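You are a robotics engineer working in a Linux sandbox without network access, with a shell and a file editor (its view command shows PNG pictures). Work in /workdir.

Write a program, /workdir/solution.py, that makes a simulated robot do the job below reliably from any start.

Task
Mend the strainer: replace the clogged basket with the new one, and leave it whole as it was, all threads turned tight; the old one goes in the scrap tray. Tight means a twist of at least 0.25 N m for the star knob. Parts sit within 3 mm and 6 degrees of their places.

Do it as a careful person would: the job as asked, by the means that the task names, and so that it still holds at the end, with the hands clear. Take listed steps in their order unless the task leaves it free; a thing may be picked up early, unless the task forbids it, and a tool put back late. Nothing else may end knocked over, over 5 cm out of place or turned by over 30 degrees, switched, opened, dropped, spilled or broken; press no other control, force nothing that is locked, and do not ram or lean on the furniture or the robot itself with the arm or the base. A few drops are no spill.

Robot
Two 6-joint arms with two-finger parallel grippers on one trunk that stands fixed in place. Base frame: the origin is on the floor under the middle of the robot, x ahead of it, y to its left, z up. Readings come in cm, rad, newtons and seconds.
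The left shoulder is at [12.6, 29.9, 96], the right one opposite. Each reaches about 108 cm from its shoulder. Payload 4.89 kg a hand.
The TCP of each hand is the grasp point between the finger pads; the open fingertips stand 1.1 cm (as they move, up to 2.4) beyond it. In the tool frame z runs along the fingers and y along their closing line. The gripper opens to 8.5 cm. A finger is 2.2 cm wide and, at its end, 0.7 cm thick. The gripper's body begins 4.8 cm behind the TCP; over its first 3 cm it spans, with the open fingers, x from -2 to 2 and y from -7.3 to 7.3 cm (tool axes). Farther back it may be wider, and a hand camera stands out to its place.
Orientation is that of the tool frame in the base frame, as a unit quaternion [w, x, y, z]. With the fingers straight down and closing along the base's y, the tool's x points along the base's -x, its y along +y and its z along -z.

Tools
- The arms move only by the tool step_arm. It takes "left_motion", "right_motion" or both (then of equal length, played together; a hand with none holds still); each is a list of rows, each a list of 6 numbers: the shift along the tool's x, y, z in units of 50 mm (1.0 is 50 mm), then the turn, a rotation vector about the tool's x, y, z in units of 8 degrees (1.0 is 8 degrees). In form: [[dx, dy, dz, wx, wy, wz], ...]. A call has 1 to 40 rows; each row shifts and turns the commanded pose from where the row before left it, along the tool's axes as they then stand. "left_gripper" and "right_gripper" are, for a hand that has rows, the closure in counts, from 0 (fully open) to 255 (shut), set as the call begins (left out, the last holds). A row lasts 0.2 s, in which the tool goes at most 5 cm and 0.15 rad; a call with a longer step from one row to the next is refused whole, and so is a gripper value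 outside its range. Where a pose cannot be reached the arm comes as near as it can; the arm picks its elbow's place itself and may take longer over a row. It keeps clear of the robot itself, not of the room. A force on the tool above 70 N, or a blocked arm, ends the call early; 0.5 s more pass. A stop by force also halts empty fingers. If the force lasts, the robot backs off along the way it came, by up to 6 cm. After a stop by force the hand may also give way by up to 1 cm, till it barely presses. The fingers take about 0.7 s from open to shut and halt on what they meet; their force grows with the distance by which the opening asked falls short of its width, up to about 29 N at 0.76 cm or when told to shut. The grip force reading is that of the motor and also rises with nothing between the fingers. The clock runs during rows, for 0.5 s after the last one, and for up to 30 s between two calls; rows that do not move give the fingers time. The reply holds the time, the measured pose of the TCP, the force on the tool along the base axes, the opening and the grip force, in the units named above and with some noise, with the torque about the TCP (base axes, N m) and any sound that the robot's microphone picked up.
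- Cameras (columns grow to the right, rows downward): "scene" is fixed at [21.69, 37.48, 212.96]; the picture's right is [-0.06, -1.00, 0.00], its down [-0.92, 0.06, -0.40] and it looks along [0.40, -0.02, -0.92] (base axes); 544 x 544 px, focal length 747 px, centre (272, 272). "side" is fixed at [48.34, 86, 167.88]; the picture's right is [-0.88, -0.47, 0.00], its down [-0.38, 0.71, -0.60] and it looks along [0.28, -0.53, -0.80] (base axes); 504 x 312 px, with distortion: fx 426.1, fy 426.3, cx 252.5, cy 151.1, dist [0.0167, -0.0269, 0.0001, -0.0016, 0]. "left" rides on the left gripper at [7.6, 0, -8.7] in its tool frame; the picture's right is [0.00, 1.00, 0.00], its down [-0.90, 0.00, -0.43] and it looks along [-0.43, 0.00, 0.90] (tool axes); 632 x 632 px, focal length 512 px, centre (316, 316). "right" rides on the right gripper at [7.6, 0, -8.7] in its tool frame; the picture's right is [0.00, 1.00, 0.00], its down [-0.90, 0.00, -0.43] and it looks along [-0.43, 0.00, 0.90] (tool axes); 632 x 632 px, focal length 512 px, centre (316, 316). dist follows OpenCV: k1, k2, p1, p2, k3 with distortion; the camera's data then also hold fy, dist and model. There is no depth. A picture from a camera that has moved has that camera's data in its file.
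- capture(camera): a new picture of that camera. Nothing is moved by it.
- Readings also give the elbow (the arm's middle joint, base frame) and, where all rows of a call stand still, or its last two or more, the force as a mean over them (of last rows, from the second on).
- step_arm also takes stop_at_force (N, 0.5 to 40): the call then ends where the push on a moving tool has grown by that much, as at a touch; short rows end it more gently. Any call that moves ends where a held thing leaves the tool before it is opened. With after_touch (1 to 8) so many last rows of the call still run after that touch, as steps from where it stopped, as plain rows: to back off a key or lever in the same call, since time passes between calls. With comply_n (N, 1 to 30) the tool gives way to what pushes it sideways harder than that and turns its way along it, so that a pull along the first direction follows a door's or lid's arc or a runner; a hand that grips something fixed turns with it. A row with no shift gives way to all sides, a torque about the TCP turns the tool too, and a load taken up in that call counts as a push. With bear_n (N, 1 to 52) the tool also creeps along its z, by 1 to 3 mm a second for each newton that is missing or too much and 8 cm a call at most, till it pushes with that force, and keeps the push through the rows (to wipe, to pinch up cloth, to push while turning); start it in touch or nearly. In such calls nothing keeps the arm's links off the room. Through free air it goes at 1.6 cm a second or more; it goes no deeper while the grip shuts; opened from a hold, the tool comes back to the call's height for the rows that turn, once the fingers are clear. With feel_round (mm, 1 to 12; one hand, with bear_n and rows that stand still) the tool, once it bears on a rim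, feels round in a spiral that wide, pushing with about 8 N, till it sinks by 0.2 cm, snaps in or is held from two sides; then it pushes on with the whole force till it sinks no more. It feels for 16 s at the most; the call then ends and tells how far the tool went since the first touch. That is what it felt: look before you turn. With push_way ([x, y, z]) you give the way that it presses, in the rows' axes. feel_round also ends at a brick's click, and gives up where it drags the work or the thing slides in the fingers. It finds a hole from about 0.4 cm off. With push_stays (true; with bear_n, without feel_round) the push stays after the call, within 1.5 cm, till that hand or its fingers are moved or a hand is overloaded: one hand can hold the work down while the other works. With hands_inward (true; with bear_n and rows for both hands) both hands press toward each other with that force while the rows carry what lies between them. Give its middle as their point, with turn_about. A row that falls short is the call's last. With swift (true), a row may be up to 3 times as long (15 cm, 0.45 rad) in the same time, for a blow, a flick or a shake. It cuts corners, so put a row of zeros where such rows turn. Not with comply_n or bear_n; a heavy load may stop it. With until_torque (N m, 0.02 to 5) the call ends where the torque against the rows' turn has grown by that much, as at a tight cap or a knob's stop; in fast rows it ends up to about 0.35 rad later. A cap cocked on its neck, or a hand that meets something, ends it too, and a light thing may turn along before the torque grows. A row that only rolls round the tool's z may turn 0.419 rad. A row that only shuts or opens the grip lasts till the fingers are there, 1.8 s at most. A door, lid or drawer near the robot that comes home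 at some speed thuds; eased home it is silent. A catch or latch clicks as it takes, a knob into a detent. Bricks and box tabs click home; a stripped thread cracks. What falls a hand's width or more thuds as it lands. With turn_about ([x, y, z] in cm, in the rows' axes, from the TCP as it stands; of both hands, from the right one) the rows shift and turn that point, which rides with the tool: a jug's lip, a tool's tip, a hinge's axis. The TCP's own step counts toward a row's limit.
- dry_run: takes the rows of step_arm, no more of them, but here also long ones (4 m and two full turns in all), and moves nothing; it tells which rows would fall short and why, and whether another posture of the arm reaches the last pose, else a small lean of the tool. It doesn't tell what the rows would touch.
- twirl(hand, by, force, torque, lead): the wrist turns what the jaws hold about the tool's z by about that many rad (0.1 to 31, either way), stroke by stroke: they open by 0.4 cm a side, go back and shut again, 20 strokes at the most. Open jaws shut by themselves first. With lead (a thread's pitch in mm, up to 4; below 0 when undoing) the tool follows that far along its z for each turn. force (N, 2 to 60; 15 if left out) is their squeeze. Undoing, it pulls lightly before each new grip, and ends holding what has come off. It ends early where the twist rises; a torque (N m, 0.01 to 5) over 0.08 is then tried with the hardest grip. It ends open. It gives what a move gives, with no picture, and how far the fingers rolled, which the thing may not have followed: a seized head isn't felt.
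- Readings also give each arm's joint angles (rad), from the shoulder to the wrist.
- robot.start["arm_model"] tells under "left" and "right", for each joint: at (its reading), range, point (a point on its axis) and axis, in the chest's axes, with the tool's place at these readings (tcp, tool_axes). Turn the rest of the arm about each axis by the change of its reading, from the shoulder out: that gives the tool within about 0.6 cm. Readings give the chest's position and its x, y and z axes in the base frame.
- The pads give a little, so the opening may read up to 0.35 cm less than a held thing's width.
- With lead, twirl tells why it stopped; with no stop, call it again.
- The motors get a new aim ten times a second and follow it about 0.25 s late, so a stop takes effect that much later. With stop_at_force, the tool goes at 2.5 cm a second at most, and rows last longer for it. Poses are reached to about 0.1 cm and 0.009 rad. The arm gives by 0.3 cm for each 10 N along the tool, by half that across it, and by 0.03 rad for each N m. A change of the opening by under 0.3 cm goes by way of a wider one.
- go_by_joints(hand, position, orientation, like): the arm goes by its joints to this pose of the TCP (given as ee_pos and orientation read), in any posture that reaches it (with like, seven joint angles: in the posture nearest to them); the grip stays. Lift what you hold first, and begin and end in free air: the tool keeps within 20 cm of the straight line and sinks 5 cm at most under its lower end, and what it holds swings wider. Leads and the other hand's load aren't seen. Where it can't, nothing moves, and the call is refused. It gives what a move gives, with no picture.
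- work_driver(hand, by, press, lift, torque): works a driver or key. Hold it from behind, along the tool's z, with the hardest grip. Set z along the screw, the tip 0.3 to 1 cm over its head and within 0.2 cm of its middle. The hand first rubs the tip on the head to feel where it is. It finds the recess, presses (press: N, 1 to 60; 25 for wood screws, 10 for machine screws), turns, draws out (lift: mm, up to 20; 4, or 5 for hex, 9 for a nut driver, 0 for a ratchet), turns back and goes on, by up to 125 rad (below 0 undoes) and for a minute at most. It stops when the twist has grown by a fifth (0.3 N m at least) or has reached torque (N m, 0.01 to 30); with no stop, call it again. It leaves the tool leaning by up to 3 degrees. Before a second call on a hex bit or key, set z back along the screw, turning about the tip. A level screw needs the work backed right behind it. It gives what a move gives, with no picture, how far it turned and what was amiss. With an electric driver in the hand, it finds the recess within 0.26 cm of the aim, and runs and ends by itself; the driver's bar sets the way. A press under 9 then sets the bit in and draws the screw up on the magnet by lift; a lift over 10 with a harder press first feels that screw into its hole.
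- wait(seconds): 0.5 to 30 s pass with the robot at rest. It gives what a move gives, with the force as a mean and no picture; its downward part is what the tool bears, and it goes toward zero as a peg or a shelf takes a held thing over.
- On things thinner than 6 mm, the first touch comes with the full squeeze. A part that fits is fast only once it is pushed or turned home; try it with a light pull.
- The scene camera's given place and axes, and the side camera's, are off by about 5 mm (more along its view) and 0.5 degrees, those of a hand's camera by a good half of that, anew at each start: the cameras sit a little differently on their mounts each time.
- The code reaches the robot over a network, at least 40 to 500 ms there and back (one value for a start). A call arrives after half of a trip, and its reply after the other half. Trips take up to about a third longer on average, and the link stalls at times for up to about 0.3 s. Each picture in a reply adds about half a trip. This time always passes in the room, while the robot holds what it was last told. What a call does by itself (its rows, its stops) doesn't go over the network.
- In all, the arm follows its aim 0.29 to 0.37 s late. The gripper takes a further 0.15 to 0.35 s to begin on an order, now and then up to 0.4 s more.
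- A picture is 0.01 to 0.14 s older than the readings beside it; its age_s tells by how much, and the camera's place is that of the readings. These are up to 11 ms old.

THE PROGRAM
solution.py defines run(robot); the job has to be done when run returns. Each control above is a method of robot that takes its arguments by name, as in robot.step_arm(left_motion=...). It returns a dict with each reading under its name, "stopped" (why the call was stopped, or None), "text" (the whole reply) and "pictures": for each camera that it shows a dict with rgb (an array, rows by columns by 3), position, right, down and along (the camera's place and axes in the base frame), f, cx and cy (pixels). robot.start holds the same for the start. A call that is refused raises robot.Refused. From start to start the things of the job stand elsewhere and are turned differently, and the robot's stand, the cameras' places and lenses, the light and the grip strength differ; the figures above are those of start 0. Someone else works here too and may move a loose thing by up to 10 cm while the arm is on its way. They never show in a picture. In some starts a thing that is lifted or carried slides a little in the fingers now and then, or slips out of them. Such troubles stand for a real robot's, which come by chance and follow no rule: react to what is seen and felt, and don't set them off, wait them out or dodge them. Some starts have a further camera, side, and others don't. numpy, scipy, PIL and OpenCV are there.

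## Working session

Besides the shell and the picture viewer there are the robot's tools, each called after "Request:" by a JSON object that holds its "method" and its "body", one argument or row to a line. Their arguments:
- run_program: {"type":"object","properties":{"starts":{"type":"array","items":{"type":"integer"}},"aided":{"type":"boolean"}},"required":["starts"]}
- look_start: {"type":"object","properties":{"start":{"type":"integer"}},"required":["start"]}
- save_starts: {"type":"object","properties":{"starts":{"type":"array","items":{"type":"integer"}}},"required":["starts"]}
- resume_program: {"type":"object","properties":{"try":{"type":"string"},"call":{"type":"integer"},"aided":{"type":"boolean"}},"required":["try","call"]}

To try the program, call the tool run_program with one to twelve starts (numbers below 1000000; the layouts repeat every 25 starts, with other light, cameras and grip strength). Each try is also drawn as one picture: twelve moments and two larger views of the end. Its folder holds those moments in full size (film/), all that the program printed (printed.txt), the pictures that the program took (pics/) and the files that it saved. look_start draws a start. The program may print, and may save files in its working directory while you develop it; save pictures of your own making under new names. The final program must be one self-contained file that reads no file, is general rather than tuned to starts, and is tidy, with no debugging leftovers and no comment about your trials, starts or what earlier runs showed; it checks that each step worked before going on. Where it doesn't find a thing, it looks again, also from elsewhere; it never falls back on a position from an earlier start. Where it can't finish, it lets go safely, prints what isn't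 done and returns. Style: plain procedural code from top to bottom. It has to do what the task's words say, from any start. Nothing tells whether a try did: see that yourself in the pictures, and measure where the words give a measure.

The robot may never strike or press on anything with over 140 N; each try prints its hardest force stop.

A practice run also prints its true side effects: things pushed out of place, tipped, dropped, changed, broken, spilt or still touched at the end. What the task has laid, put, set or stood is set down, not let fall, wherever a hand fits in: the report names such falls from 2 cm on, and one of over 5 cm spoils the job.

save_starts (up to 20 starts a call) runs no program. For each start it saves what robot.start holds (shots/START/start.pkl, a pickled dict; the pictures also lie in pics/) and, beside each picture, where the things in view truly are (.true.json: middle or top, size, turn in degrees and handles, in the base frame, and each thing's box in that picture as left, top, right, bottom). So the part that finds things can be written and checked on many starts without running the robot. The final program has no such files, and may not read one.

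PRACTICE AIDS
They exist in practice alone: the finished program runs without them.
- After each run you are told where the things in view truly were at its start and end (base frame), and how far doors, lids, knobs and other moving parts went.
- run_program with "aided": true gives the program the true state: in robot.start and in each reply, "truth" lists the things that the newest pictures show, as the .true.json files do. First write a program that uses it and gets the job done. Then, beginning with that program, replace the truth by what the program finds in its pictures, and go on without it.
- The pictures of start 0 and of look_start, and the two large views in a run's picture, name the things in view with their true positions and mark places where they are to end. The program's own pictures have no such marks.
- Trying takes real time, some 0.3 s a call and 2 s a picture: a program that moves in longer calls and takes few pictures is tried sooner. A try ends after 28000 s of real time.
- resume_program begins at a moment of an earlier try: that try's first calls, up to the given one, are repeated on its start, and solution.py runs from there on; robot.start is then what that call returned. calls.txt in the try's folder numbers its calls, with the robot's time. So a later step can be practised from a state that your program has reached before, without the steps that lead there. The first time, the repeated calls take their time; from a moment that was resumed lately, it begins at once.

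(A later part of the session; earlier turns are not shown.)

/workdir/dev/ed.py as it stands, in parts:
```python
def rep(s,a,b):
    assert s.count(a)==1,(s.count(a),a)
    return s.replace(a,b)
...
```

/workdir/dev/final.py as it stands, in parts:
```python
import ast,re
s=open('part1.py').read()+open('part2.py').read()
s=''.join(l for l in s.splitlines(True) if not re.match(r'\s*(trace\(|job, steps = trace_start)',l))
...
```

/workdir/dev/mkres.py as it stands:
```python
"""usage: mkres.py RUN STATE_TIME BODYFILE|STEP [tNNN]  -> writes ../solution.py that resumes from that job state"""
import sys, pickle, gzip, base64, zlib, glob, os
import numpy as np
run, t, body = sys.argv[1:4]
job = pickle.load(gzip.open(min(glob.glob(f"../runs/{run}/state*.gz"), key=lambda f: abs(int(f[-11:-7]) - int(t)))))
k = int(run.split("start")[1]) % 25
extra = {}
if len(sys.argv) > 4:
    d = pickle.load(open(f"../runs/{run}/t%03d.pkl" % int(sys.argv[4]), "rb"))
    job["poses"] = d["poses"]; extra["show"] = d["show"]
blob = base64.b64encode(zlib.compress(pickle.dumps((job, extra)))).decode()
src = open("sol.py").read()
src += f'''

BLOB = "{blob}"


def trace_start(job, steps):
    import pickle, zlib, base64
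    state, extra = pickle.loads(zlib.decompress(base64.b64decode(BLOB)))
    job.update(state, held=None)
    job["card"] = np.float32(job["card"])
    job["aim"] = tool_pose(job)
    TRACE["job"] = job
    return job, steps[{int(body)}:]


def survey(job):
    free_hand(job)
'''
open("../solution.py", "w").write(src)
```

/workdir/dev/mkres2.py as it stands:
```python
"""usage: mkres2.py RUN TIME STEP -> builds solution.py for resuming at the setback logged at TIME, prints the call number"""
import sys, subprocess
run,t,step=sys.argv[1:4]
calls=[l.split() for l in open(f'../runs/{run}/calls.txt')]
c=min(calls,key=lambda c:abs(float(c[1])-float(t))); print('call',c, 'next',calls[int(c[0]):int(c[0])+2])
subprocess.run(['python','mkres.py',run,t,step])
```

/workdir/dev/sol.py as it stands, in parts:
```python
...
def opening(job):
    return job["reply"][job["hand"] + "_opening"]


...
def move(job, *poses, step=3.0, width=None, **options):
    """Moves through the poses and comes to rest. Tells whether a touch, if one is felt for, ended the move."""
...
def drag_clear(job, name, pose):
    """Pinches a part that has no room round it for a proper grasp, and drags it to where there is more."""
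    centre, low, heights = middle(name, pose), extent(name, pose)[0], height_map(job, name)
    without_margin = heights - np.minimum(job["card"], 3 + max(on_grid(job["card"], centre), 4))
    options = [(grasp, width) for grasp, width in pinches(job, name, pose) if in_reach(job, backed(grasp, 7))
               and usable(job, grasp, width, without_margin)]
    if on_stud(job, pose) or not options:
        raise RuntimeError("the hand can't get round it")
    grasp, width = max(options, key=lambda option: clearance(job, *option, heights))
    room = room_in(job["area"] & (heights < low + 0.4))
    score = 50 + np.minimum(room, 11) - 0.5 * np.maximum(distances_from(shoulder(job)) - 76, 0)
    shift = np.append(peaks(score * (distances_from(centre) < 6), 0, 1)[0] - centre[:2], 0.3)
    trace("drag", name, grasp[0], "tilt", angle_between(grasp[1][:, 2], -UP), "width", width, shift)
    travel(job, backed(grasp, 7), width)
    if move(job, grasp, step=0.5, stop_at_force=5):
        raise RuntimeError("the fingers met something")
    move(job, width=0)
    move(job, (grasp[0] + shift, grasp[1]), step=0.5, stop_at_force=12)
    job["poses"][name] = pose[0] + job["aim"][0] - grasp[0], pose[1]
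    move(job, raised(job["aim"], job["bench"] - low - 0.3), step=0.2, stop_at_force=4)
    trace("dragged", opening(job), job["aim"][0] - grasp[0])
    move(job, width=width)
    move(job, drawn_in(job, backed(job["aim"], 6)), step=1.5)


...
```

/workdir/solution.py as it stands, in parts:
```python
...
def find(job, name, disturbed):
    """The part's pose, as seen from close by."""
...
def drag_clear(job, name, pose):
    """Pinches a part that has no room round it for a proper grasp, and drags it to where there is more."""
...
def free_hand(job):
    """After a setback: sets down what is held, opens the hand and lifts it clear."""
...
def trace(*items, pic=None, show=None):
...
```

```bash
cd /workdir/runs; head -30 016_start4010/trace.txt | cut -c1-200; ls 016_start4010/state*; echo; sed -n 14,34p 016_start4005/trace.txt | cut -c1-200; ls 016_start4005/state*
```

```text
   34 calib 5 0.84 [88.77 22.61 73.98] [0.19 0.07 0.17 0.03 0.02 -0.01]
   34 == knob bench
   37 near knob 0.72 [88.70 22.63 84.55] 0.12 #1
   37 housing 0.85 [-0.01 0.00 0.00]
   37 grasp knob [88.70 22.62 87.68] tilt 0.00 width 4.35 6.35
   40 near knob 0.71 [88.67 22.64 84.56] 0.11 #2
   40 housing 0.81 [-0.02 0.01 0.00]
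   44 near knob 0.73 [88.67 22.62 84.52] 0.13 #3
   44 housing 0.78 [-0.00 -0.02 0.00]
  120 twirl [88.70 22.67 88.06] None (fingers rolled: -15.184 strokes: 6)
  189 twirl [88.82 22.68 88.52] None (fingers rolled: -12.566 strokes: 5)
  254 twirl [88.91 22.77 89.30] it has come off its thread and is still held (strokes: 5 stopped: it has come off its thread and is still held)
  256 set knob [72.00 27.50 73.98] rest 0 tilt 0.41
  263       TRUE knob (71.90 27.60 84.50) tilt 0
  263 held knob 0.73 [71.76 27.50 83.02] 0.34 [0.09 -0.11 3.56] #4
  271 down 0.01
  277       TRUE knob (71.90 27.50 75.40) tilt 0
  277 near knob 0.76 [71.83 27.42 74.05] 0.23 #5
  277 == lid bench
  281 near lid 0.77 [88.72 22.61 79.70] 0.14 #6
  281 housing 0.83 [-0.01 0.00 0.00]
  281 grasp lid [88.71 22.61 85.56] tilt 0.00 width 3.20 5.20
  285 near lid 0.75 [88.73 22.61 79.69] 0.17 #7
  285 housing 0.79 [0.00 -0.00 0.00]
  289 near lid 0.77 [88.73 22.61 79.69] 0.19 #8
  289 housing 0.74 [-0.00 0.00 0.00]
  298 set lid [71.25 13.75 73.98] rest 0 tilt 0.44
  302 slip lid [80.08 18.32 92.73] 8.51 DROPPED ON PURPOSE: the held thing left the tool
  302 !! it slipped out of the fingers
  310       TRUE lid (74.50 25.20 76.80) tilt 135
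016_start4010/state0034.pkl.gz
016_start4010/state0276.pkl.gz
016_start4010/state0302.pkl.gz
016_start4010/state0318.pkl.gz
016_start4010/state0354.pkl.gz
016_start4010/state0409.pkl.gz
016_start4010/state0438.pkl.gz
016_start4010/state0502.pkl.gz

  245 slip knob [77.13 24.74 90.17] 8.56 DROPPED ON PURPOSE: the held thing left the tool
  245 !! it slipped out of the fingers
  254       TRUE knob (73.30 23.00 75.40) tilt 180
  254 housing 0.78 [0.06 0.02 0.00]
  256 wide knob ((0.69 [73.25 23.06 76.76] 178.61)) #4
  260 near knob 0.62 [73.22 23.03 76.80] 178.93 #5
  260 == lid bench
  263 near lid 0.66 [86.66 26.11 79.67] 0.47 #6
  263 housing 0.77 [-0.05 -0.02 0.00]
  263 grasp lid [86.63 26.10 85.54] tilt 0.00 width 3.20 5.20
  266 near lid 0.68 [86.56 26.13 79.84] 0.43 #7
  266 housing 0.74 [-0.02 0.02 0.00]
  269 near lid 0.69 [86.65 26.11 79.66] 0.27 #8
  269 housing 0.67 [0.02 -0.02 0.00]
  277 set lid [76.50 13.25 73.94] rest 0 tilt 0.38
  281 slip lid [76.51 13.26 92.60] 8.53 DROPPED ON PURPOSE: the held thing left the tool
  281 !! it slipped out of the fingers
  288       TRUE lid (78.90 16.30 76.40) tilt 0
  288 wide lid ((0.66 [79.11 16.27 73.71] 1.53)) #9
  291 near lid 0.64 [78.95 16.30 73.96] 0.78 #10
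  291 == old basket tray
016_start4005/state0029.pkl.gz
016_start4005/state0245.pkl.gz
016_start4005/state0259.pkl.gz
016_start4005/state0280.pkl.gz
016_start4005/state0291.pkl.gz
016_start4005/state0338.pkl.gz
016_start4005/state0361.pkl.gz
016_start4005/state0395.pkl.gz
016_start4005/state0410.pkl.gz
016_start4005/state0424.pkl.gz
016_start4005/state0437.pkl.gz
016_start4005/state0450.pkl.gz
016_start4005/state0463.pkl.gz
016_start4005/state0476.pkl.gz
016_start4005/state0489.pkl.gz
016_start4005/state0503.pkl.gz
016_start4005/state0516.pkl.gz
016_start4005/state0529.pkl.gz
016_start4005/state0543.pkl.gz
016_start4005/state0556.pkl.gz
```

```bash
cd /workdir/dev; python mkres2.py 016_start4010 318 1; cat >> ../solution.py <<'E'


def bring(job, name, goal):
    job["tried"] = []
    for i in range(3):
        try:
            pose = find(job, "lid", i > 0)
            drag_clear(job, "lid", pose)
        except RuntimeError as trouble:
            trace("!!", trouble)
            free_hand(job)
    find(job, "lid", True)
    raise LookupError("test over")
E
```

```text
call ['53', '318.0', 's', 'step_arm'] next [['54', '318.3', 's', 'capture'], ['55', '322.8', 's', 'step_arm']]
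```

Request:
{"method": "resume_program", "body": {
  "try": "016_start4010",
  "call": 54
}}

```text
start 4010: the program ran to its end; ended at 436 s after 42 calls; force stops 0; side effects: none; picture: runs/030_start4010/film.png
truly, at the start (base frame, cm): strainer housing middle [88.8, 22.7, 79.8], turned -107.0 degrees; basket middle [84.3, 5.1, 77.4], turned 53.0 degrees; strainer lid middle [88.8, 22.7, 82.1], turned -107.0 degrees; star knob middle [88.8, 22.7, 86.0], turned -107.0 degrees; scrap top [74.4, 51.9, 74.4], turned -97.0 degrees
truly, at the end (base frame, cm): strainer housing middle [88.8, 22.7, 79.8], turned -107.0 degrees; basket middle [84.3, 5.1, 77.4], turned 53.0 degrees; strainer lid middle [80.6, 14.1, 76.8], turned 98.0 degrees; star knob middle [68.1, 33.2, 75.4], turned -77.0 degrees; clogged basket middle [88.8, 22.7, 78.7], turned -107.0 degrees; scrap top [74.4, 51.9, 74.4], turned -97.0 degrees
Stopped: test over. Not done: lid to the bench, old basket to the tray, new basket to the housing, lid to the housing, knob to the housing.
```

```bash
cd /workdir; cat runs/030_start4010/trace.txt | cut -c1-220; cat runs/030_start4010/printed.txt
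```

```text
  325 == lid bench
  327 near lid 0.53 [76.07 25.52 78.32] 135.26 #1
  327 drag lid [75.04 25.45 77.12] tilt 0.00 width 8.50 [0.83 -5.89 0.30]
  345 dragged 6.86 [0.83 -5.89 0.18]
  353 wide lid ((0.61 [76.98 19.41 78.21] 133.97)) #2
  357 near lid 0.55 [76.89 19.41 78.25] 134.04 #3
  357 drag lid [75.80 18.91 77.08] tilt 0.00 width 8.50 [-3.43 -4.91 0.30]
  377 dragged 6.85 [-3.43 -4.91 0.26]
  387 wide lid ((0.59 [72.87 16.14 78.14] 134.17)) #4
  391 near lid 0.52 [72.75 16.16 78.26] 134.10 #5
  391 drag lid [71.82 15.34 77.09] tilt 0.00 width 8.50 [-3.67 -4.72 0.30]
  410 dragged 0.00 [-3.67 -4.72 0.24]
  420 wide lid ((0.75 [79.13 14.36 78.39] 138.55)) #6
  424 near lid 0.60 [78.97 14.42 78.38] 136.20 #7
Stopped: test over. Not done: lid to the bench, old basket to the tray, new basket to the housing, lid to the housing, knob to the housing.
```

```bash
cd /workdir/dev; python - <<'E'
from ed import *
s=open('part2.py').read()
s=rep(s,'''    move(job, width=0)
    move(job, (grasp[0] + shift, grasp[1]), step=0.5, stop_at_force=12)
''','''    move(job, width=0)
    if opening(job) < 1:
        raise RuntimeError("the fingers didn't close on it")
    move(job, (grasp[0] + shift, grasp[1]), step=0.5, stop_at_force=12)
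''')
open('part2.py','w').write(s)
E
cat part1.py part2.py trace.py > sol.py; cat final.py; python final.py; cp clean.py ../solution.py; wc -l ../solution.py; grep -n "trace\|TRACE\|open(\|pickle\|truth" ../solution.py; diff <(cat part1.py part2.py) clean.py | grep -v "trace(" | head -60
```

```text
import ast,re
s=open('part1.py').read()+open('part2.py').read()
s=''.join(l for l in s.splitlines(True) if not re.match(r'\s*(trace\(|job, steps = trace_start)',l))
assert 'trace' not in s.lower()
t=ast.parse(s)
names={n.name for n in t.body if isinstance(n,ast.FunctionDef)}|{x.id for n in t.body if isinstance(n,ast.Assign) for x in n.targets}
used={n.id for n in ast.walk(t) if isinstance(n,ast.Name) and isinstance(n.ctx,ast.Load)}
print('unused',names-used,'lines',s.count('\n'),'long',[i+1 for i,l in enumerate(s.splitlines()) if len(l)>120])
import builtins
stored={n.id for n in ast.walk(t) if isinstance(n,ast.Name) and isinstance(n.ctx,ast.Store)}|{a.arg for n in ast.walk(t) if isinstance(n,ast.arguments) for a in n.args+[x for x in (n.vararg,n.kwarg) if x]}|{n.name for n in ast.walk(t) if isinstance(n,(ast.FunctionDef,ast.ExceptHandler))}
print('undefined',used-stored-set(dir(builtins))-{'np','cv2','ndimage','Rotation'})
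open('clean.py','w').write(s)
unused {'run'} lines 1385 long []
undefined set()
1385 ../solution.py
531d530
537d535
751d748
824d820
849d844
867d861
922d915
1072d1064
1082d1073
1091d1081
1128d1117
1168d1156
1182d1169
1218d1204
1226d1211
1245d1229
1247d1230
1250d1232
1261d1242
1380d1360
1390d1369
<     job, steps = trace_start(job, steps)
1394d1372
```

Request:
{"method": "run_program", "body": {
  "starts": [7003,7005,7007,7008,7010,7011,7013,7014,7017,7019,7022,7023]
}}

```text
start 7003: the program ran to its end; ended at 664 s after 156 calls; force stops 0; side effects: none; picture: runs/031_start7003/film.png
truly, at the start (base frame, cm): strainer housing middle [80.3, 27.9, 79.8], turned -65.0 degrees; basket middle [81.9, 6.8, 77.4], turned -22.0 degrees; strainer lid middle [80.3, 27.9, 82.1], turned -65.0 degrees; star knob middle [80.3, 27.9, 86.0], turned -65.0 degrees; scrap top [76.4, 53.9, 74.4], turned -54.0 degrees; scrap tray middle [76.4, 53.9, 76.0], turned -54.0 degrees
truly, at the end (base frame, cm): strainer housing middle [80.3, 27.9, 79.8], turned -65.0 degrees; basket middle [80.4, 28.0, 78.7], turned -6.0 degrees; strainer lid middle [80.4, 28.0, 82.1], turned -64.0 degrees; star knob middle [80.3, 27.9, 86.0], turned -102.0 degrees; clogged basket middle [76.5, 53.9, 77.8], turned -43.0 degrees; scrap top [76.4, 53.9, 74.4], turned -54.0 degrees
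The strainer is mended, and the old basket is still in the tray.

start 7005: the program ran to its end; ended at 670 s after 150 calls; force stops 0; side effects: none; picture: runs/031_start7005/film.png
truly, at the start (base frame, cm): strainer housing middle [86.7, 26.1, 79.8], turned -165.0 degrees; basket middle [71.4, 5.0, 77.4], turned -141.0 degrees; strainer lid middle [86.7, 26.1, 82.1], turned -165.0 degrees; star knob middle [86.7, 26.1, 86.0], turned -165.0 degrees; scrap top [73.1, 49.7, 74.4], turned -99.0 degrees; scrap tray middle [73.1, 49.7, 76.0], turned -99.0 degrees
truly, at the end (base frame, cm): strainer housing middle [86.7, 26.1, 79.8], turned -165.0 degrees; basket middle [86.8, 26.1, 78.7], turned -123.0 degrees; strainer lid middle [86.7, 26.2, 82.1], turned -165.0 degrees; star knob middle [86.7, 26.1, 86.0], turned 166.0 degrees; clogged basket middle [73.3, 49.6, 77.8], turned -146.0 degrees; scrap top [73.1, 49.7, 74.4], turned -99.0 degrees
The strainer is mended, and the old basket is still in the tray.

start 7007: the program ran to its end; ended at 782 s after 178 calls; force stops 0; side effects: none; picture: runs/031_start7007/film.png
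truly, at the start (base frame, cm): strainer housing middle [84.7, 16.7, 79.8], turned -149.0 degrees; basket middle [84.6, -10.9, 77.4], turned -132.0 degrees; strainer lid middle [84.7, 16.7, 82.1], turned -149.0 degrees; star knob middle [84.7, 16.7, 86.0], turned -149.0 degrees; scrap top [88.0, 38.6, 74.4], turned -64.0 degrees; scrap tray middle [88.0, 38.6, 76.0], turned -64.0 degrees
truly, at the end (base frame, cm): strainer housing middle [84.7, 16.7, 79.8], turned -149.0 degrees; basket middle [84.7, 16.8, 78.7], turned -115.0 degrees; strainer lid middle [84.7, 16.7, 82.1], turned -155.0 degrees; star knob middle [84.7, 16.7, 86.0], turned -177.0 degrees; clogged basket middle [88.1, 38.6, 77.8], turned -134.0 degrees; scrap top [88.0, 38.6, 74.4], turned -64.0 degrees
The strainer is mended, and the old basket is still in the tray.

start 7008: the program ran to its end; ended at 690 s after 152 calls; force stops 0; side effects: none; picture: runs/031_start7008/film.png
truly, at the start (base frame, cm): strainer housing middle [92.6, 19.3, 79.8], turned -53.0 degrees; basket middle [75.8, -0.7, 77.4], turned 143.0 degrees; strainer lid middle [92.6, 19.3, 82.1], turned -53.0 degrees; star knob middle [92.6, 19.3, 86.0], turned -53.0 degrees; scrap top [92.0, 50.1, 74.4], turned -77.0 degrees
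truly, at the end (base frame, cm): strainer housing middle [92.6, 19.4, 79.8], turned -54.0 degrees; basket middle [92.6, 19.3, 78.7], turned 158.0 degrees; strainer lid middle [92.5, 19.3, 82.1], turned -54.0 degrees; star knob middle [92.6, 19.4, 86.0], turned -84.0 degrees; clogged basket middle [91.9, 50.1, 77.8], turned -34.0 degrees; scrap top [92.0, 50.1, 74.4], turned -77.0 degrees
The strainer is mended, and the old basket is still in the tray.

start 7010: the program ran to its end; ended at 676 s after 157 calls; force stops 0; side effects: none; picture: runs/031_start7010/film.png
truly, at the start (base frame, cm): strainer housing middle [88.8, 22.7, 79.8], turned -107.0 degrees; basket middle [84.3, 5.1, 77.4], turned 53.0 degrees; strainer lid middle [88.8, 22.7, 82.1], turned -107.0 degrees; star knob middle [88.8, 22.7, 86.0], turned -107.0 degrees; scrap top [74.4, 51.9, 74.4], turned -97.0 degrees; scrap tray middle [74.4, 51.9, 76.0], turned -97.0 degrees
truly, at the end (base frame, cm): strainer housing middle [88.8, 22.7, 79.8], turned -107.0 degrees; basket middle [88.9, 22.7, 78.7], turned 65.0 degrees; strainer lid middle [88.9, 22.7, 82.1], turned -107.0 degrees; star knob middle [88.8, 22.7, 86.0], turned -138.0 degrees; clogged basket middle [74.5, 51.8, 77.8], turned -83.0 degrees; scrap top [74.4, 51.9, 74.4], turned -97.0 degrees
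The strainer is mended, and the old basket is still in the tray.

start 7011: the program ran to its end; ended at 660 s after 151 calls; force stops 0; side effects: none; picture: runs/031_start7011/film.png
truly, at the start (base frame, cm): strainer housing middle [90.1, 21.2, 79.8], turned -131.0 degrees; basket middle [80.4, 0.7, 77.4], turned 168.0 degrees; strainer lid middle [90.1, 21.2, 82.1], turned -131.0 degrees; star knob middle [90.1, 21.2, 86.0], turned -131.0 degrees; scrap top [78.1, 44.4, 74.4], turned -65.0 degrees; scrap tray middle [78.1, 44.4, 76.0], turned -65.0 degrees
truly, at the end (base frame, cm): strainer housing middle [90.1, 21.2, 79.8], turned -131.0 degrees; basket middle [90.1, 21.1, 78.7], turned -178.0 degrees; strainer lid middle [90.2, 21.2, 82.1], turned -127.0 degrees; star knob middle [90.1, 21.2, 86.0], turned -160.0 degrees; clogged basket middle [78.3, 44.6, 77.8], turned -112.0 degrees; scrap top [78.1, 44.4, 74.4], turned -65.0 degrees
The strainer is mended, and the old basket is still in the tray.

start 7013: the program ran to its end; ended at 661 s after 149 calls; force stops 0; side effects: none; picture: runs/031_start7013/film.png
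truly, at the start (base frame, cm): strainer housing middle [86.9, 24.3, 79.8], turned -89.0 degrees; basket middle [77.6, -0.7, 77.4], turned -96.0 degrees; strainer lid middle [86.9, 24.3, 82.1], turned -89.0 degrees; star knob middle [86.9, 24.3, 86.0], turned -89.0 degrees; scrap top [83.0, 45.2, 74.4], turned -107.0 degrees
truly, at the end (base frame, cm): strainer housing middle [86.9, 24.3, 79.8], turned -89.0 degrees; basket middle [87.0, 24.3, 78.7], turned -77.0 degrees; strainer lid middle [86.9, 24.3, 82.1], turned -92.0 degrees; star knob middle [86.9, 24.3, 86.0], turned -127.0 degrees; clogged basket middle [83.1, 45.3, 77.8], turned -75.0 degrees; scrap top [83.0, 45.2, 74.4], turned -107.0 degrees
The strainer is mended, and the old basket is still in the tray.

start 7014: the program ran to its end; ended at 719 s after 158 calls; force stops 0; side effects: none; picture: runs/031_start7014/film.png
truly, at the start (base frame, cm): strainer housing middle [81.8, 31.5, 79.8], turned -73.0 degrees; basket middle [77.3, 4.7, 77.4], turned 178.0 degrees; strainer lid middle [81.8, 31.5, 82.1], turned -73.0 degrees; star knob middle [81.8, 31.5, 86.0], turned -73.0 degrees; scrap top [76.7, 62.4, 74.4], turned -81.0 degrees; scrap tray middle [76.7, 62.4, 76.0], turned -81.0 degrees
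truly, at the end (base frame, cm): strainer housing middle [81.8, 31.6, 79.8], turned -73.0 degrees; basket middle [81.8, 31.5, 78.7], turned -162.0 degrees; strainer lid middle [81.8, 31.5, 82.1], turned -73.0 degrees; star knob middle [81.8, 31.6, 86.0], turned -102.0 degrees; clogged basket middle [76.7, 62.5, 77.8], turned -49.0 degrees; scrap top [76.7, 62.4, 74.4], turned -81.0 degrees
The strainer is mended, and the old basket is still in the tray.

start 7017: the program ran to its end; ended at 707 s after 170 calls; force stops 0; side effects: none; picture: runs/031_start7017/film.png
truly, at the start (base frame, cm): strainer housing middle [91.7, 31.2, 79.8], turned -130.0 degrees; basket middle [76.2, 5.2, 77.4], turned -121.0 degrees; strainer lid middle [91.7, 31.2, 82.1], turned -130.0 degrees; star knob middle [91.7, 31.2, 86.0], turned -130.0 degrees; scrap top [89.3, 55.1, 74.4], turned -78.0 degrees
truly, at the end (base frame, cm): strainer housing middle [91.7, 31.2, 79.8], turned -130.0 degrees; basket middle [91.7, 31.2, 78.7], turned -101.0 degrees; strainer lid middle [91.7, 31.2, 82.1], turned -123.0 degrees; star knob middle [91.7, 31.2, 86.0], turned -168.0 degrees; clogged basket middle [89.3, 55.2, 77.8], turned -114.0 degrees; scrap top [89.3, 55.1, 74.4], turned -78.0 degrees
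The lid: the fingers didn't close on it; trying again.
The strainer is mended, and the old basket is still in the tray.

start 7019: the program ran to its end; ended at 686 s after 179 calls; force stops 0; side effects: none; picture: runs/031_start7019/film.png
truly, at the start (base frame, cm): strainer housing middle [85.2, 24.8, 79.8], turned -131.0 degrees; basket middle [83.7, 2.9, 77.4], turned -77.0 degrees; strainer lid middle [85.2, 24.8, 82.1], turned -131.0 degrees; star knob middle [85.2, 24.8, 86.0], turned -131.0 degrees; scrap top [87.5, 50.6, 74.4], turned -126.0 degrees
truly, at the end (base frame, cm): strainer housing middle [85.2, 24.8, 79.8], turned -131.0 degrees; basket middle [85.3, 24.8, 78.7], turned -63.0 degrees; strainer lid middle [85.2, 24.8, 82.1], turned -130.0 degrees; star knob middle [85.2, 24.8, 86.0], turned -164.0 degrees; clogged basket middle [87.5, 50.6, 77.8], turned -112.0 degrees; scrap top [87.5, 50.6, 74.4], turned -126.0 degrees
The new basket: it slipped out of the fingers; trying again.
The strainer is mended, and the old basket is still in the tray.

start 7022: the program ran to its end; ended at 699 s after 160 calls; force stops 0; side effects: none; picture: runs/031_start7022/film.png
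truly, at the start (base frame, cm): strainer housing middle [88.4, 30.6, 79.8], turned -41.0 degrees; basket middle [73.6, 8.4, 77.4], turned -49.0 degrees; strainer lid middle [88.4, 30.6, 82.1], turned -41.0 degrees; star knob middle [88.4, 30.6, 86.0], turned -41.0 degrees; scrap top [80.1, 51.7, 74.4], turned -95.0 degrees
truly, at the end (base frame, cm): strainer housing middle [88.4, 30.6, 79.8], turned -41.0 degrees; basket middle [88.5, 30.7, 78.7], turned -29.0 degrees; strainer lid middle [88.4, 30.7, 82.1], turned -41.0 degrees; star knob middle [88.4, 30.6, 86.0], turned -77.0 degrees; clogged basket middle [80.1, 51.8, 77.8], turned -24.0 degrees; scrap top [80.1, 51.7, 74.4], turned -95.0 degrees
The strainer is mended, and the old basket is still in the tray.

start 7023: the program ran to its end; ended at 686 s after 164 calls; force stops 0; side effects: none; picture: runs/031_start7023/film.png
truly, at the start (base frame, cm): strainer housing middle [90.5, 22.6, 79.8], turned -58.0 degrees; basket middle [71.3, 15.1, 77.4], turned -110.0 degrees; strainer lid middle [90.5, 22.6, 82.1], turned -58.0 degrees; star knob middle [90.5, 22.6, 86.0], turned -58.0 degrees; scrap top [75.3, 47.5, 74.4], turned -104.0 degrees; scrap tray middle [75.3, 47.5, 76.0], turned -104.0 degrees
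truly, at the end (base frame, cm): strainer housing middle [90.4, 22.6, 79.8], turned -58.0 degrees; basket middle [90.5, 22.6, 78.7], turned -103.0 degrees; strainer lid middle [90.5, 22.6, 82.1], turned -60.0 degrees; star knob middle [90.4, 22.6, 86.0], turned -85.0 degrees; clogged basket middle [75.4, 47.5, 77.8], turned -40.0 degrees; scrap top [75.3, 47.5, 74.4], turned -104.0 degrees
The strainer is mended, and the old basket is still in the tray.
```

```bash
cd /workdir; cmp solution.py dev/clean.py && cmp solution.py runs/031_start7017/solution.py && echo same; for r in runs/031_*; do echo "$r: $(tr '\n' '|' < $r/printed.txt)"; done; grep -n "#" solution.py | grep -v "^[0-9]*:# ---" ; echo; sed -n '/^def make_room/,$p' solution.py; ls runs/031_start7017 runs/031_start7017/pics | head -60
```

```text
same
runs/031_start7003: The strainer is mended, and the old basket is still in the tray.|
runs/031_start7005: The strainer is mended, and the old basket is still in the tray.|
runs/031_start7007: The strainer is mended, and the old basket is still in the tray.|
runs/031_start7008: The strainer is mended, and the old basket is still in the tray.|
runs/031_start7010: The strainer is mended, and the old basket is still in the tray.|
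runs/031_start7011: The strainer is mended, and the old basket is still in the tray.|
runs/031_start7013: The strainer is mended, and the old basket is still in the tray.|
runs/031_start7014: The strainer is mended, and the old basket is still in the tray.|
runs/031_start7017: The lid: the fingers didn't close on it; trying again.|The strainer is mended, and the old basket is still in the tray.|
runs/031_start7019: The new basket: it slipped out of the fingers; trying again.|The strainer is mended, and the old basket is still in the tray.|
runs/031_start7022: The strainer is mended, and the old basket is still in the tray.|
runs/031_start7023: The strainer is mended, and the old basket is still in the tray.|
15:# Outlines of the turned shapes, as (radius, height).
27:PLATE = (6.18, 5.18, 0.7)       # the housing's foot: half length, half width, height
28:BOLT = (5.0, 4.0, 0.82, 0.74)   # a bolt hole in that plate: x, y, height, radius
29:TRAY = (8.5, 6.5, 4.0, 0.4)     # half length, half width, height of the rim, height of the floor
34:# seat: the height of a part's foot in the housing. rests: the leans of its axis at which it can lie on the bench.
35:# tips_up: the leans from which it comes upright by itself. grips, the usual one first: the width between the pads,
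36:# the height on the part that they aim at, and a height that the fingertips stay above.
51:PITCH = 1.25            # of the stud's thread, in mm
52:TIGHT = 0.5             # the twist that the knob gets, in N m; twice the least that counts as tight
53:GOOD_FIT = 0.42         # the least share of a part's edges that a picture has to show
54:BENCH_GUESS = 74.0      # where the search for the bench's height begins
55:LONGEST_STRETCH = 80.5  # from the shoulder to the forearm's end
56:CELL = 0.25             # of the grid on which the bench is mapped
58:SECTIONS = {}           # the outlines as filled masks, made when first needed

def make_room(job, name, goal):
    """Moves aside what crowds the part or, where no loose part does, the part itself."""
    others = [] if goal == "side" else crowding(job, name)
    for other in others:
        bring(job, other, "side")
    if not others:
        drag_clear(job, name, job["poses"][name])


def in_place(job, name, pose, goal):
    site = job["poses"]["housing"][0]
    if goal == "side":
        return not crowding(job, name)
    if goal == "bench":
        in_tray = job["tray"] is not None and over_tray(job, middle(name, pose), 2)
        return apart(middle(name, pose), site) > 10 and not in_tray
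    if goal == "tray":
        return over_tray(job, middle(name, pose), -2) and extent(name, pose)[0] < job["bench"] + 1.2
    off = pose[0] - seat(job, name)[0]
    return apart(pose[0], site) < 0.22 and abs(off[2]) < 0.25 and lean(pose) < 3.5 and (name != "knob" or job["tight"])


def bring(job, name, goal):
    """Brings a part to the bench, the side, the tray or its seat in the housing; returns once it is seen there."""
    setback, job["tried"] = False, []
    for _ in range(14):
        try:
            if goal == "tray":
                find_tray(job)
            if goal == "housing" and setback:
                find_housing(job)
            pose = find(job, name, setback)
            fallen, job["dropped"], setback = job["dropped"], False, False
            if in_place(job, name, pose, goal) and (goal == "bench" or not fallen):
                return
            choice = choose_grasp(job, name, pose, goal)
            if choice is None:
                make_room(job, name, goal)
                setback = True
                continue
            pose = reach_round(job, name, pose, choice)
            move(job, width=0)
            note_grip(job, name, pose)
            if name == "knob" and on_stud(job, pose) and thread_holds(job):
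                if goal == "housing" and not job["tight"]:
                    tighten(job)
                    continue
                unscrew(job)
            lift(job)
            if not serves(job, name, job["grip"], job["width"], goal, height_map(job)):
                set_down(job, "bench")
            elif goal != "housing":
                set_down(job, goal)
            else:
                slip_on(job)
                if name == "knob":
                    tighten(job)
                else:
                    release(job)
        except (RuntimeError, job["robot"].Refused) as trouble:
            print(f"The {name}: {trouble}; trying again.")
            setback = True
            free_hand(job)
    raise LookupError(f"the {name} couldn't be brought to the {goal}")


def run(robot):
    job = dict(robot=robot, reply=robot.start, bench=BENCH_GUESS, mount=np.zeros(6), poses={}, tray=None,
               held=None, tight=False, dropped=False, taken=[], tried=[], overviews={})
    steps = list(STEPS)
    try:
        survey(job)
        while steps:
            bring(job, *steps[0])
            steps.pop(0)
        bring(job, "old basket", "tray")
        print("The strainer is mended, and the old basket is still in the tray.")
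    except Exception as trouble:
        undone = ", ".join(f"{name} to the {goal}" for name, goal in steps) or "the last check of the tray"
        print(f"Stopped: {trouble}. Not done: {undone}.")
    try:
        if steps or job["held"]:
            free_hand(job)
        go_to_rest(job)
    except (RuntimeError, robot.Refused) as trouble:
        print(f"The arm hasn't reached its rest: {trouble}.")
runs/031_start7017:
calls.txt
film
film.png
pics
printed.txt
solution.py

runs/031_start7017/pics:
000_left.json
000_left.png
000_right.json
000_right.png
000_scene.json
000_scene.png
000_side.json
000_side.png
004_scene.json
004_scene.png
007_left.json
007_left.png
010_left.json
010_left.png
012_left.json
012_left.png
015_left.json
015_left.png
017_left.json
017_left.png
020_left.json
020_left.png
022_left.json
022_left.png
025_left.json
025_left.png
038_left.json
038_left.png
046_left.json
046_left.png
048_left.json
048_left.png
051_left.json
051_left.png
053_left.json
053_left.png
060_left.json
060_left.png
067_left.json
067_left.png
070_left.json
070_left.png
072_left.json
072_left.png
074_left.json
074_left.png
076_left.json
076_left.png
084_left.json
084_left.png
092_left.json
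```

View /workdir/runs/031_start7017/film.png

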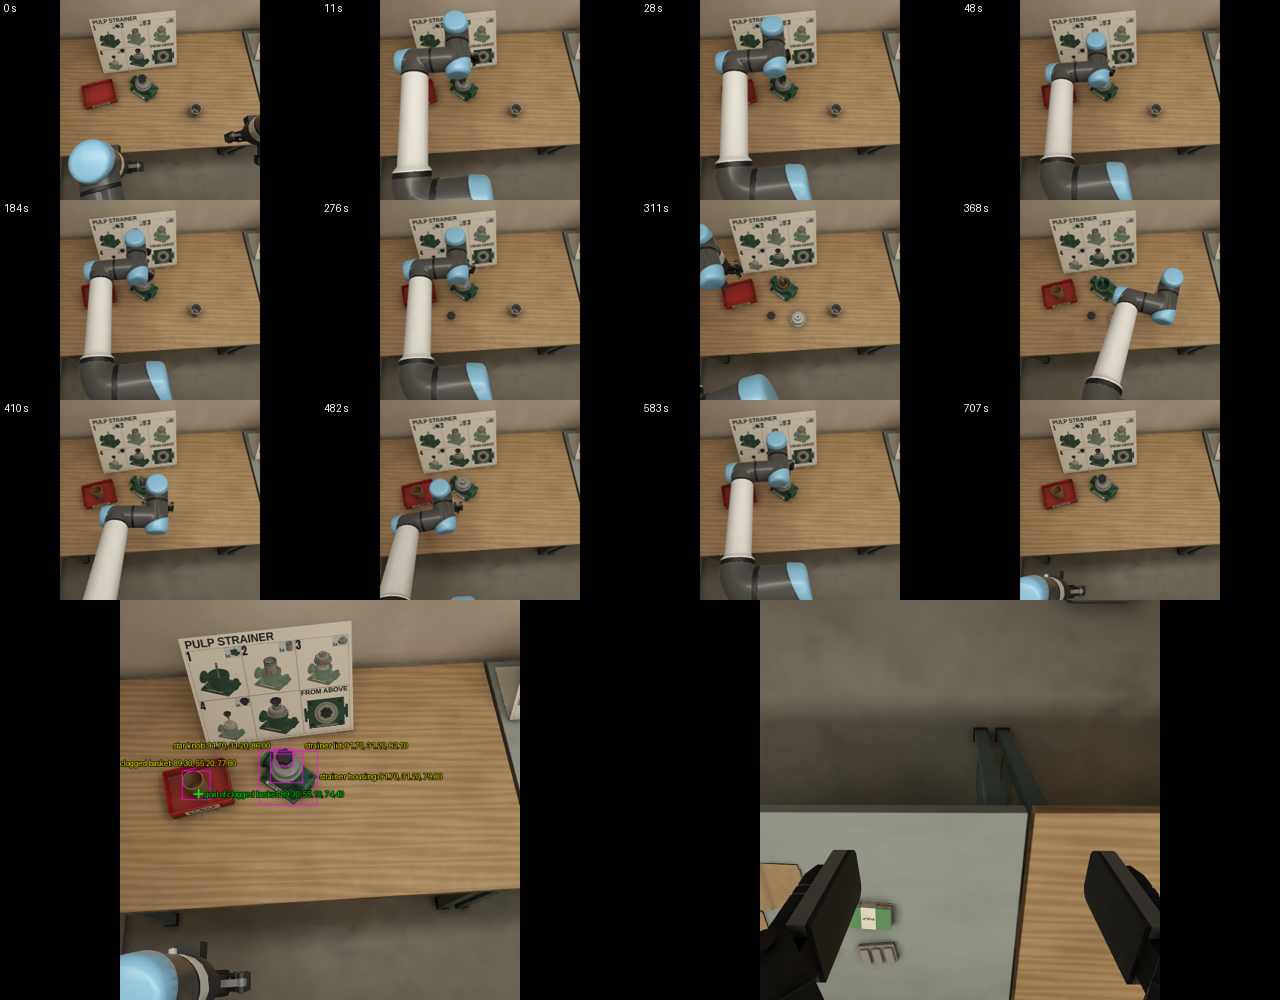

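View /workdir/runs/031_start7019/film.png

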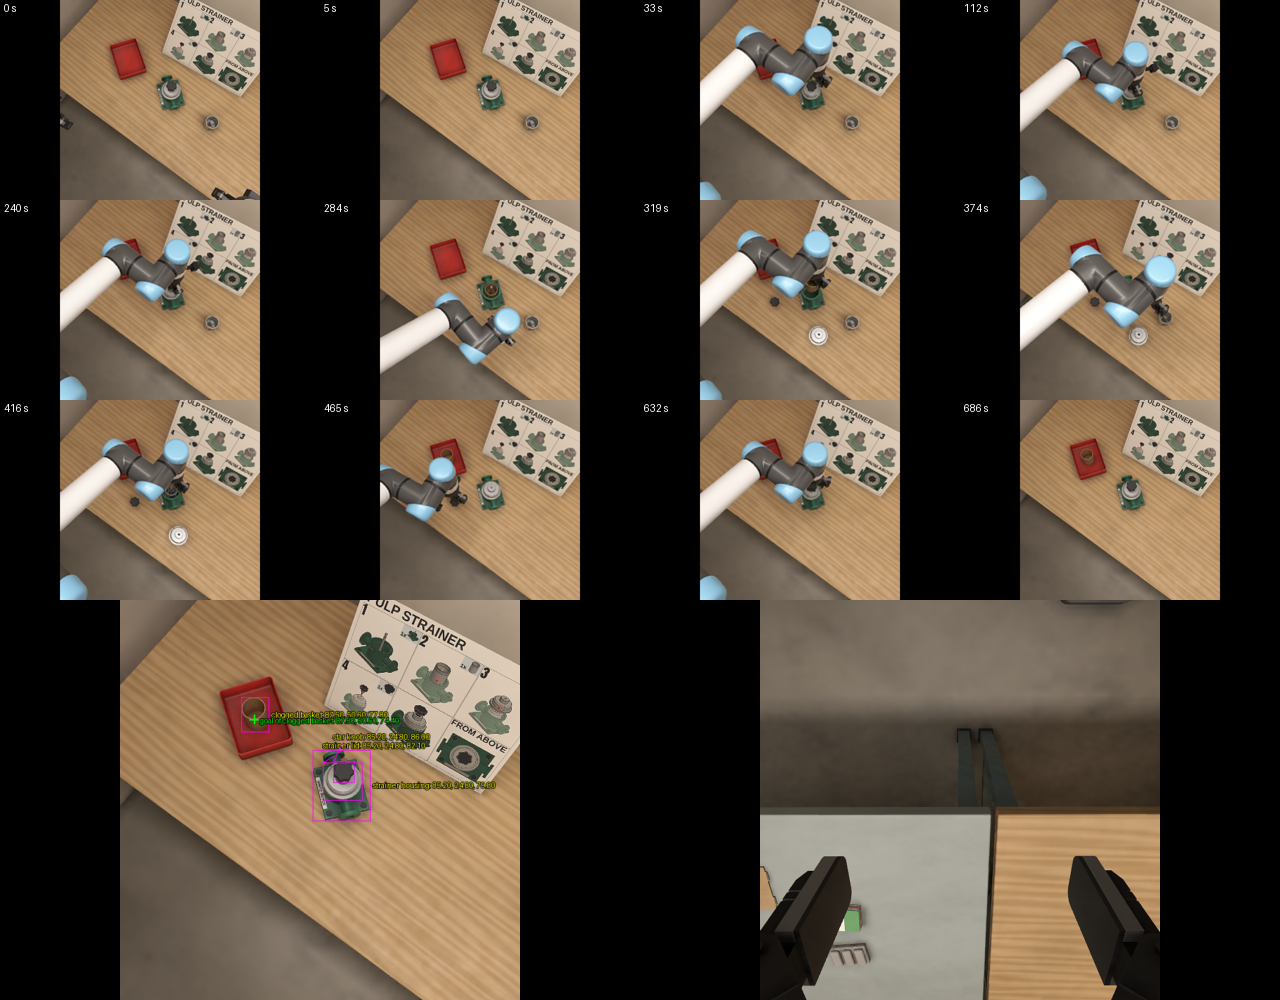

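```bash
cd /workdir/runs/031_start7017; awk '$2>385 && $2<470' calls.txt | tr '\n' ';'; echo; grep -n wait calls.txt; ls pics/*.png | tr '\n' ' '; python - <<'E'
import glob,cv2,numpy as np,os
calls=[l.split() for l in open('calls.txt')]
w=[int(c[0]) for c in calls if c[3]=='wait'][0]
fs=sorted(glob.glob('pics/*_left.png'))
i=max(k for k,f in enumerate(fs) if int(os.path.basename(f)[:3])<w)
ims=[]
for f in fs[i-2:i+4]:
    im=cv2.resize(cv2.imread(f),(500,500)); n=int(os.path.basename(f)[:3]); cv2.putText(im,f'{n} t={calls[n-1][1]}',(5,20),0,0.7,(0,255,255),2); ims.append(im)
cv2.imwrite('/tmp/v/a.png',np.vstack([np.hstack(ims[:3]),np.hstack(ims[3:])]))
E
```

```text
89 385.5 s step_arm;90 385.7 s capture;91 387.6 s step_arm;92 389.1 s step_arm;93 394.2 s step_arm;94 394.5 s capture;95 396.4 s step_arm;96 399.3 s step_arm;97 400.7 s step_arm;98 402.7 s step_arm;99 405.0 s step_arm;100 405.2 s capture;101 409.7 s step_arm;102 409.9 s capture;103 414.1 s step_arm;104 414.4 s capture;105 417.8 s step_arm;106 418.0 s capture;107 419.7 s step_arm;108 421.3 s step_arm;109 423.5 s wait;110 425.4 s step_arm;111 427.8 s step_arm;112 431.3 s step_arm;113 431.6 s capture;114 434.5 s step_arm;115 434.8 s capture;116 438.8 s step_arm;117 439.0 s capture;118 442.7 s step_arm;119 442.9 s capture;120 446.3 s step_arm;121 446.5 s capture;122 448.2 s step_arm;123 449.8 s step_arm;124 453.5 s step_arm;125 457.4 s step_arm;126 457.6 s capture;127 459.6 s step_arm;128 462.2 s step_arm;129 462.4 s capture;130 464.4 s step_arm;131 469.5 s step_arm;
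109:109 423.5 s wait
pics/000_left.png pics/000_right.png pics/000_scene.png pics/000_side.png pics/004_scene.png pics/007_left.png pics/010_left.png pics/012_left.png pics/015_left.png pics/017_left.png pics/020_left.png pics/022_left.png pics/025_left.png pics/038_left.png pics/046_left.png pics/048_left.png pics/051_left.png pics/053_left.png pics/060_left.png pics/067_left.png pics/070_left.png pics/072_left.png pics/074_left.png pics/076_left.png pics/084_left.png pics/092_left.png pics/094_left.png pics/096_left.png pics/099_left.png pics/101_left.png pics/107_left.png pics/112_left.png pics/118_left.png pics/121_left.png pics/123_left.png pics/125_left.png pics/133_left.png pics/135_left.png pics/137_left.png pics/139_left.png pics/141_left.png pics/147_left.png pics/150_left.png pics/156_left.png pics/158_left.png pics/161_left.png pics/163_left.png pics/168_left.png pics/181_left.png pics/185_left.png pics/191_left.png pics/193_left.png pics/195_left.png 
```

View /tmp/v/a.png

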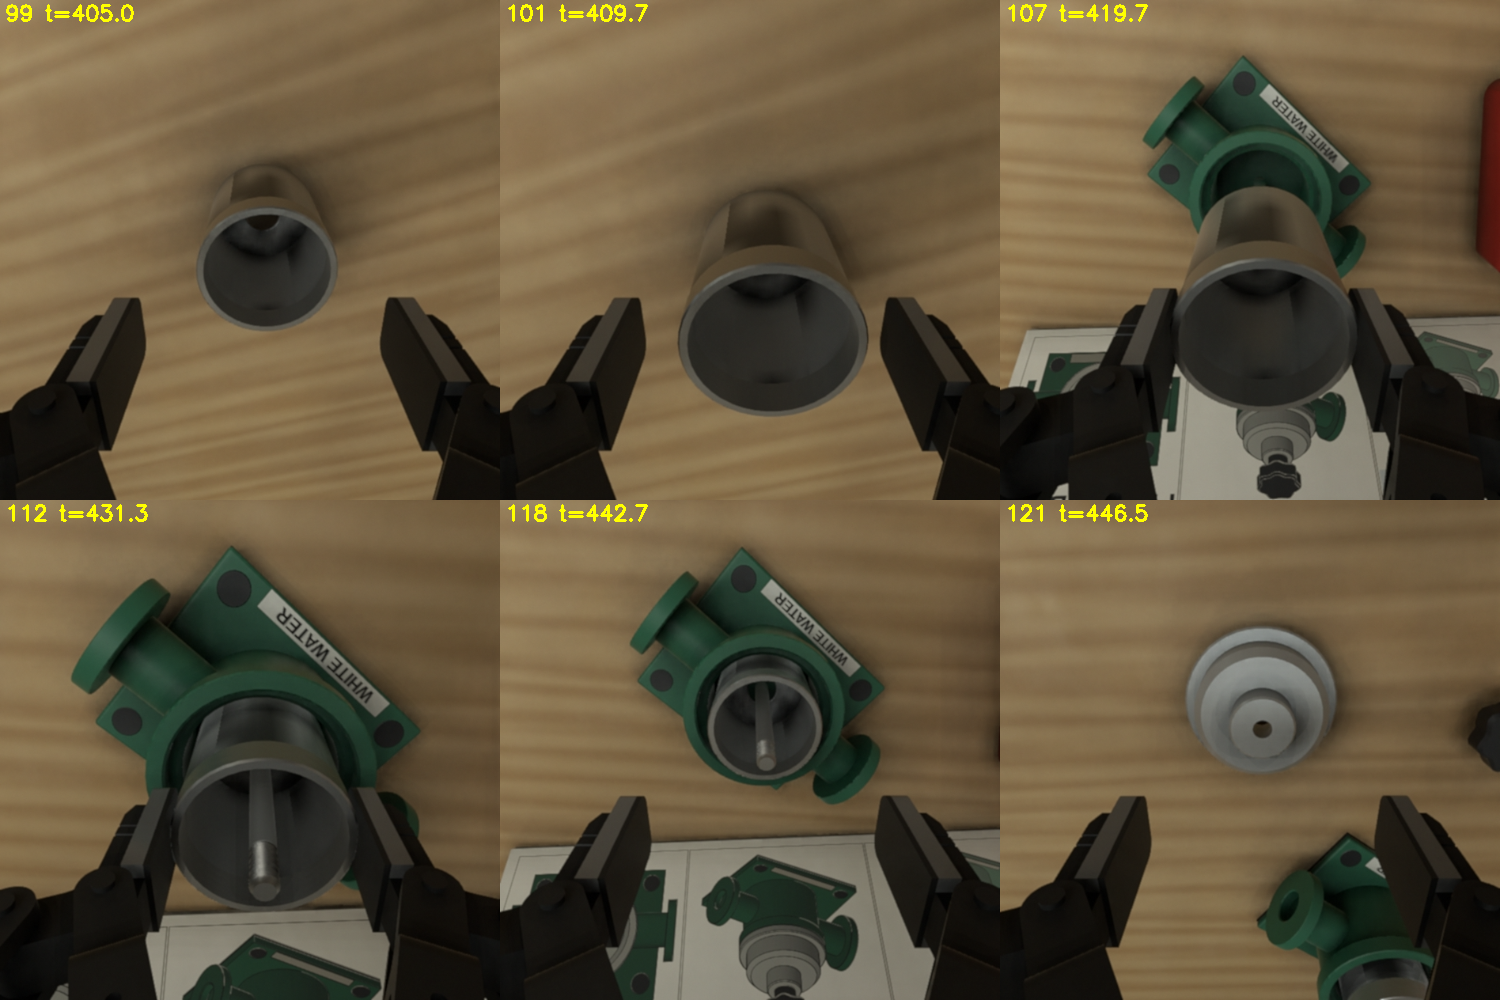

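```bash
cd /workdir/runs/031_start7017; python - <<'E'
import cv2,numpy as np
ims=[]
for n in (121,123,125,133,135,139):
    im=cv2.resize(cv2.imread(f'pics/{n}_left.png'),(500,500)); cv2.putText(im,str(n),(5,20),0,0.7,(0,255,255),2); ims.append(im)
cv2.imwrite('/tmp/v/a.png',np.vstack([np.hstack(ims[:3]),np.hstack(ims[3:])]))
E
cat pics/125_left.json; echo; cat pics/139_left.json
```

```text
{"position": [66.08, 24.7, 88.35], "right": [0.0648, 0.9979, -0.0031], "down": [0.9004, -0.0572, 0.4314], "along": [0.4303, -0.0307, -0.9022], "f": 512.5, "cx": 316.0, "cy": 316.0, "age_s": 0.029}
{"position": [62.81, 18.46, 92.8], "right": [0.1737, 0.9848, 0.0006], "down": [0.8896, -0.1572, 0.4288], "along": [0.4224, -0.0739, -0.9034], "f": 512.5, "cx": 316.0, "cy": 316.0, "age_s": 0.048}
```

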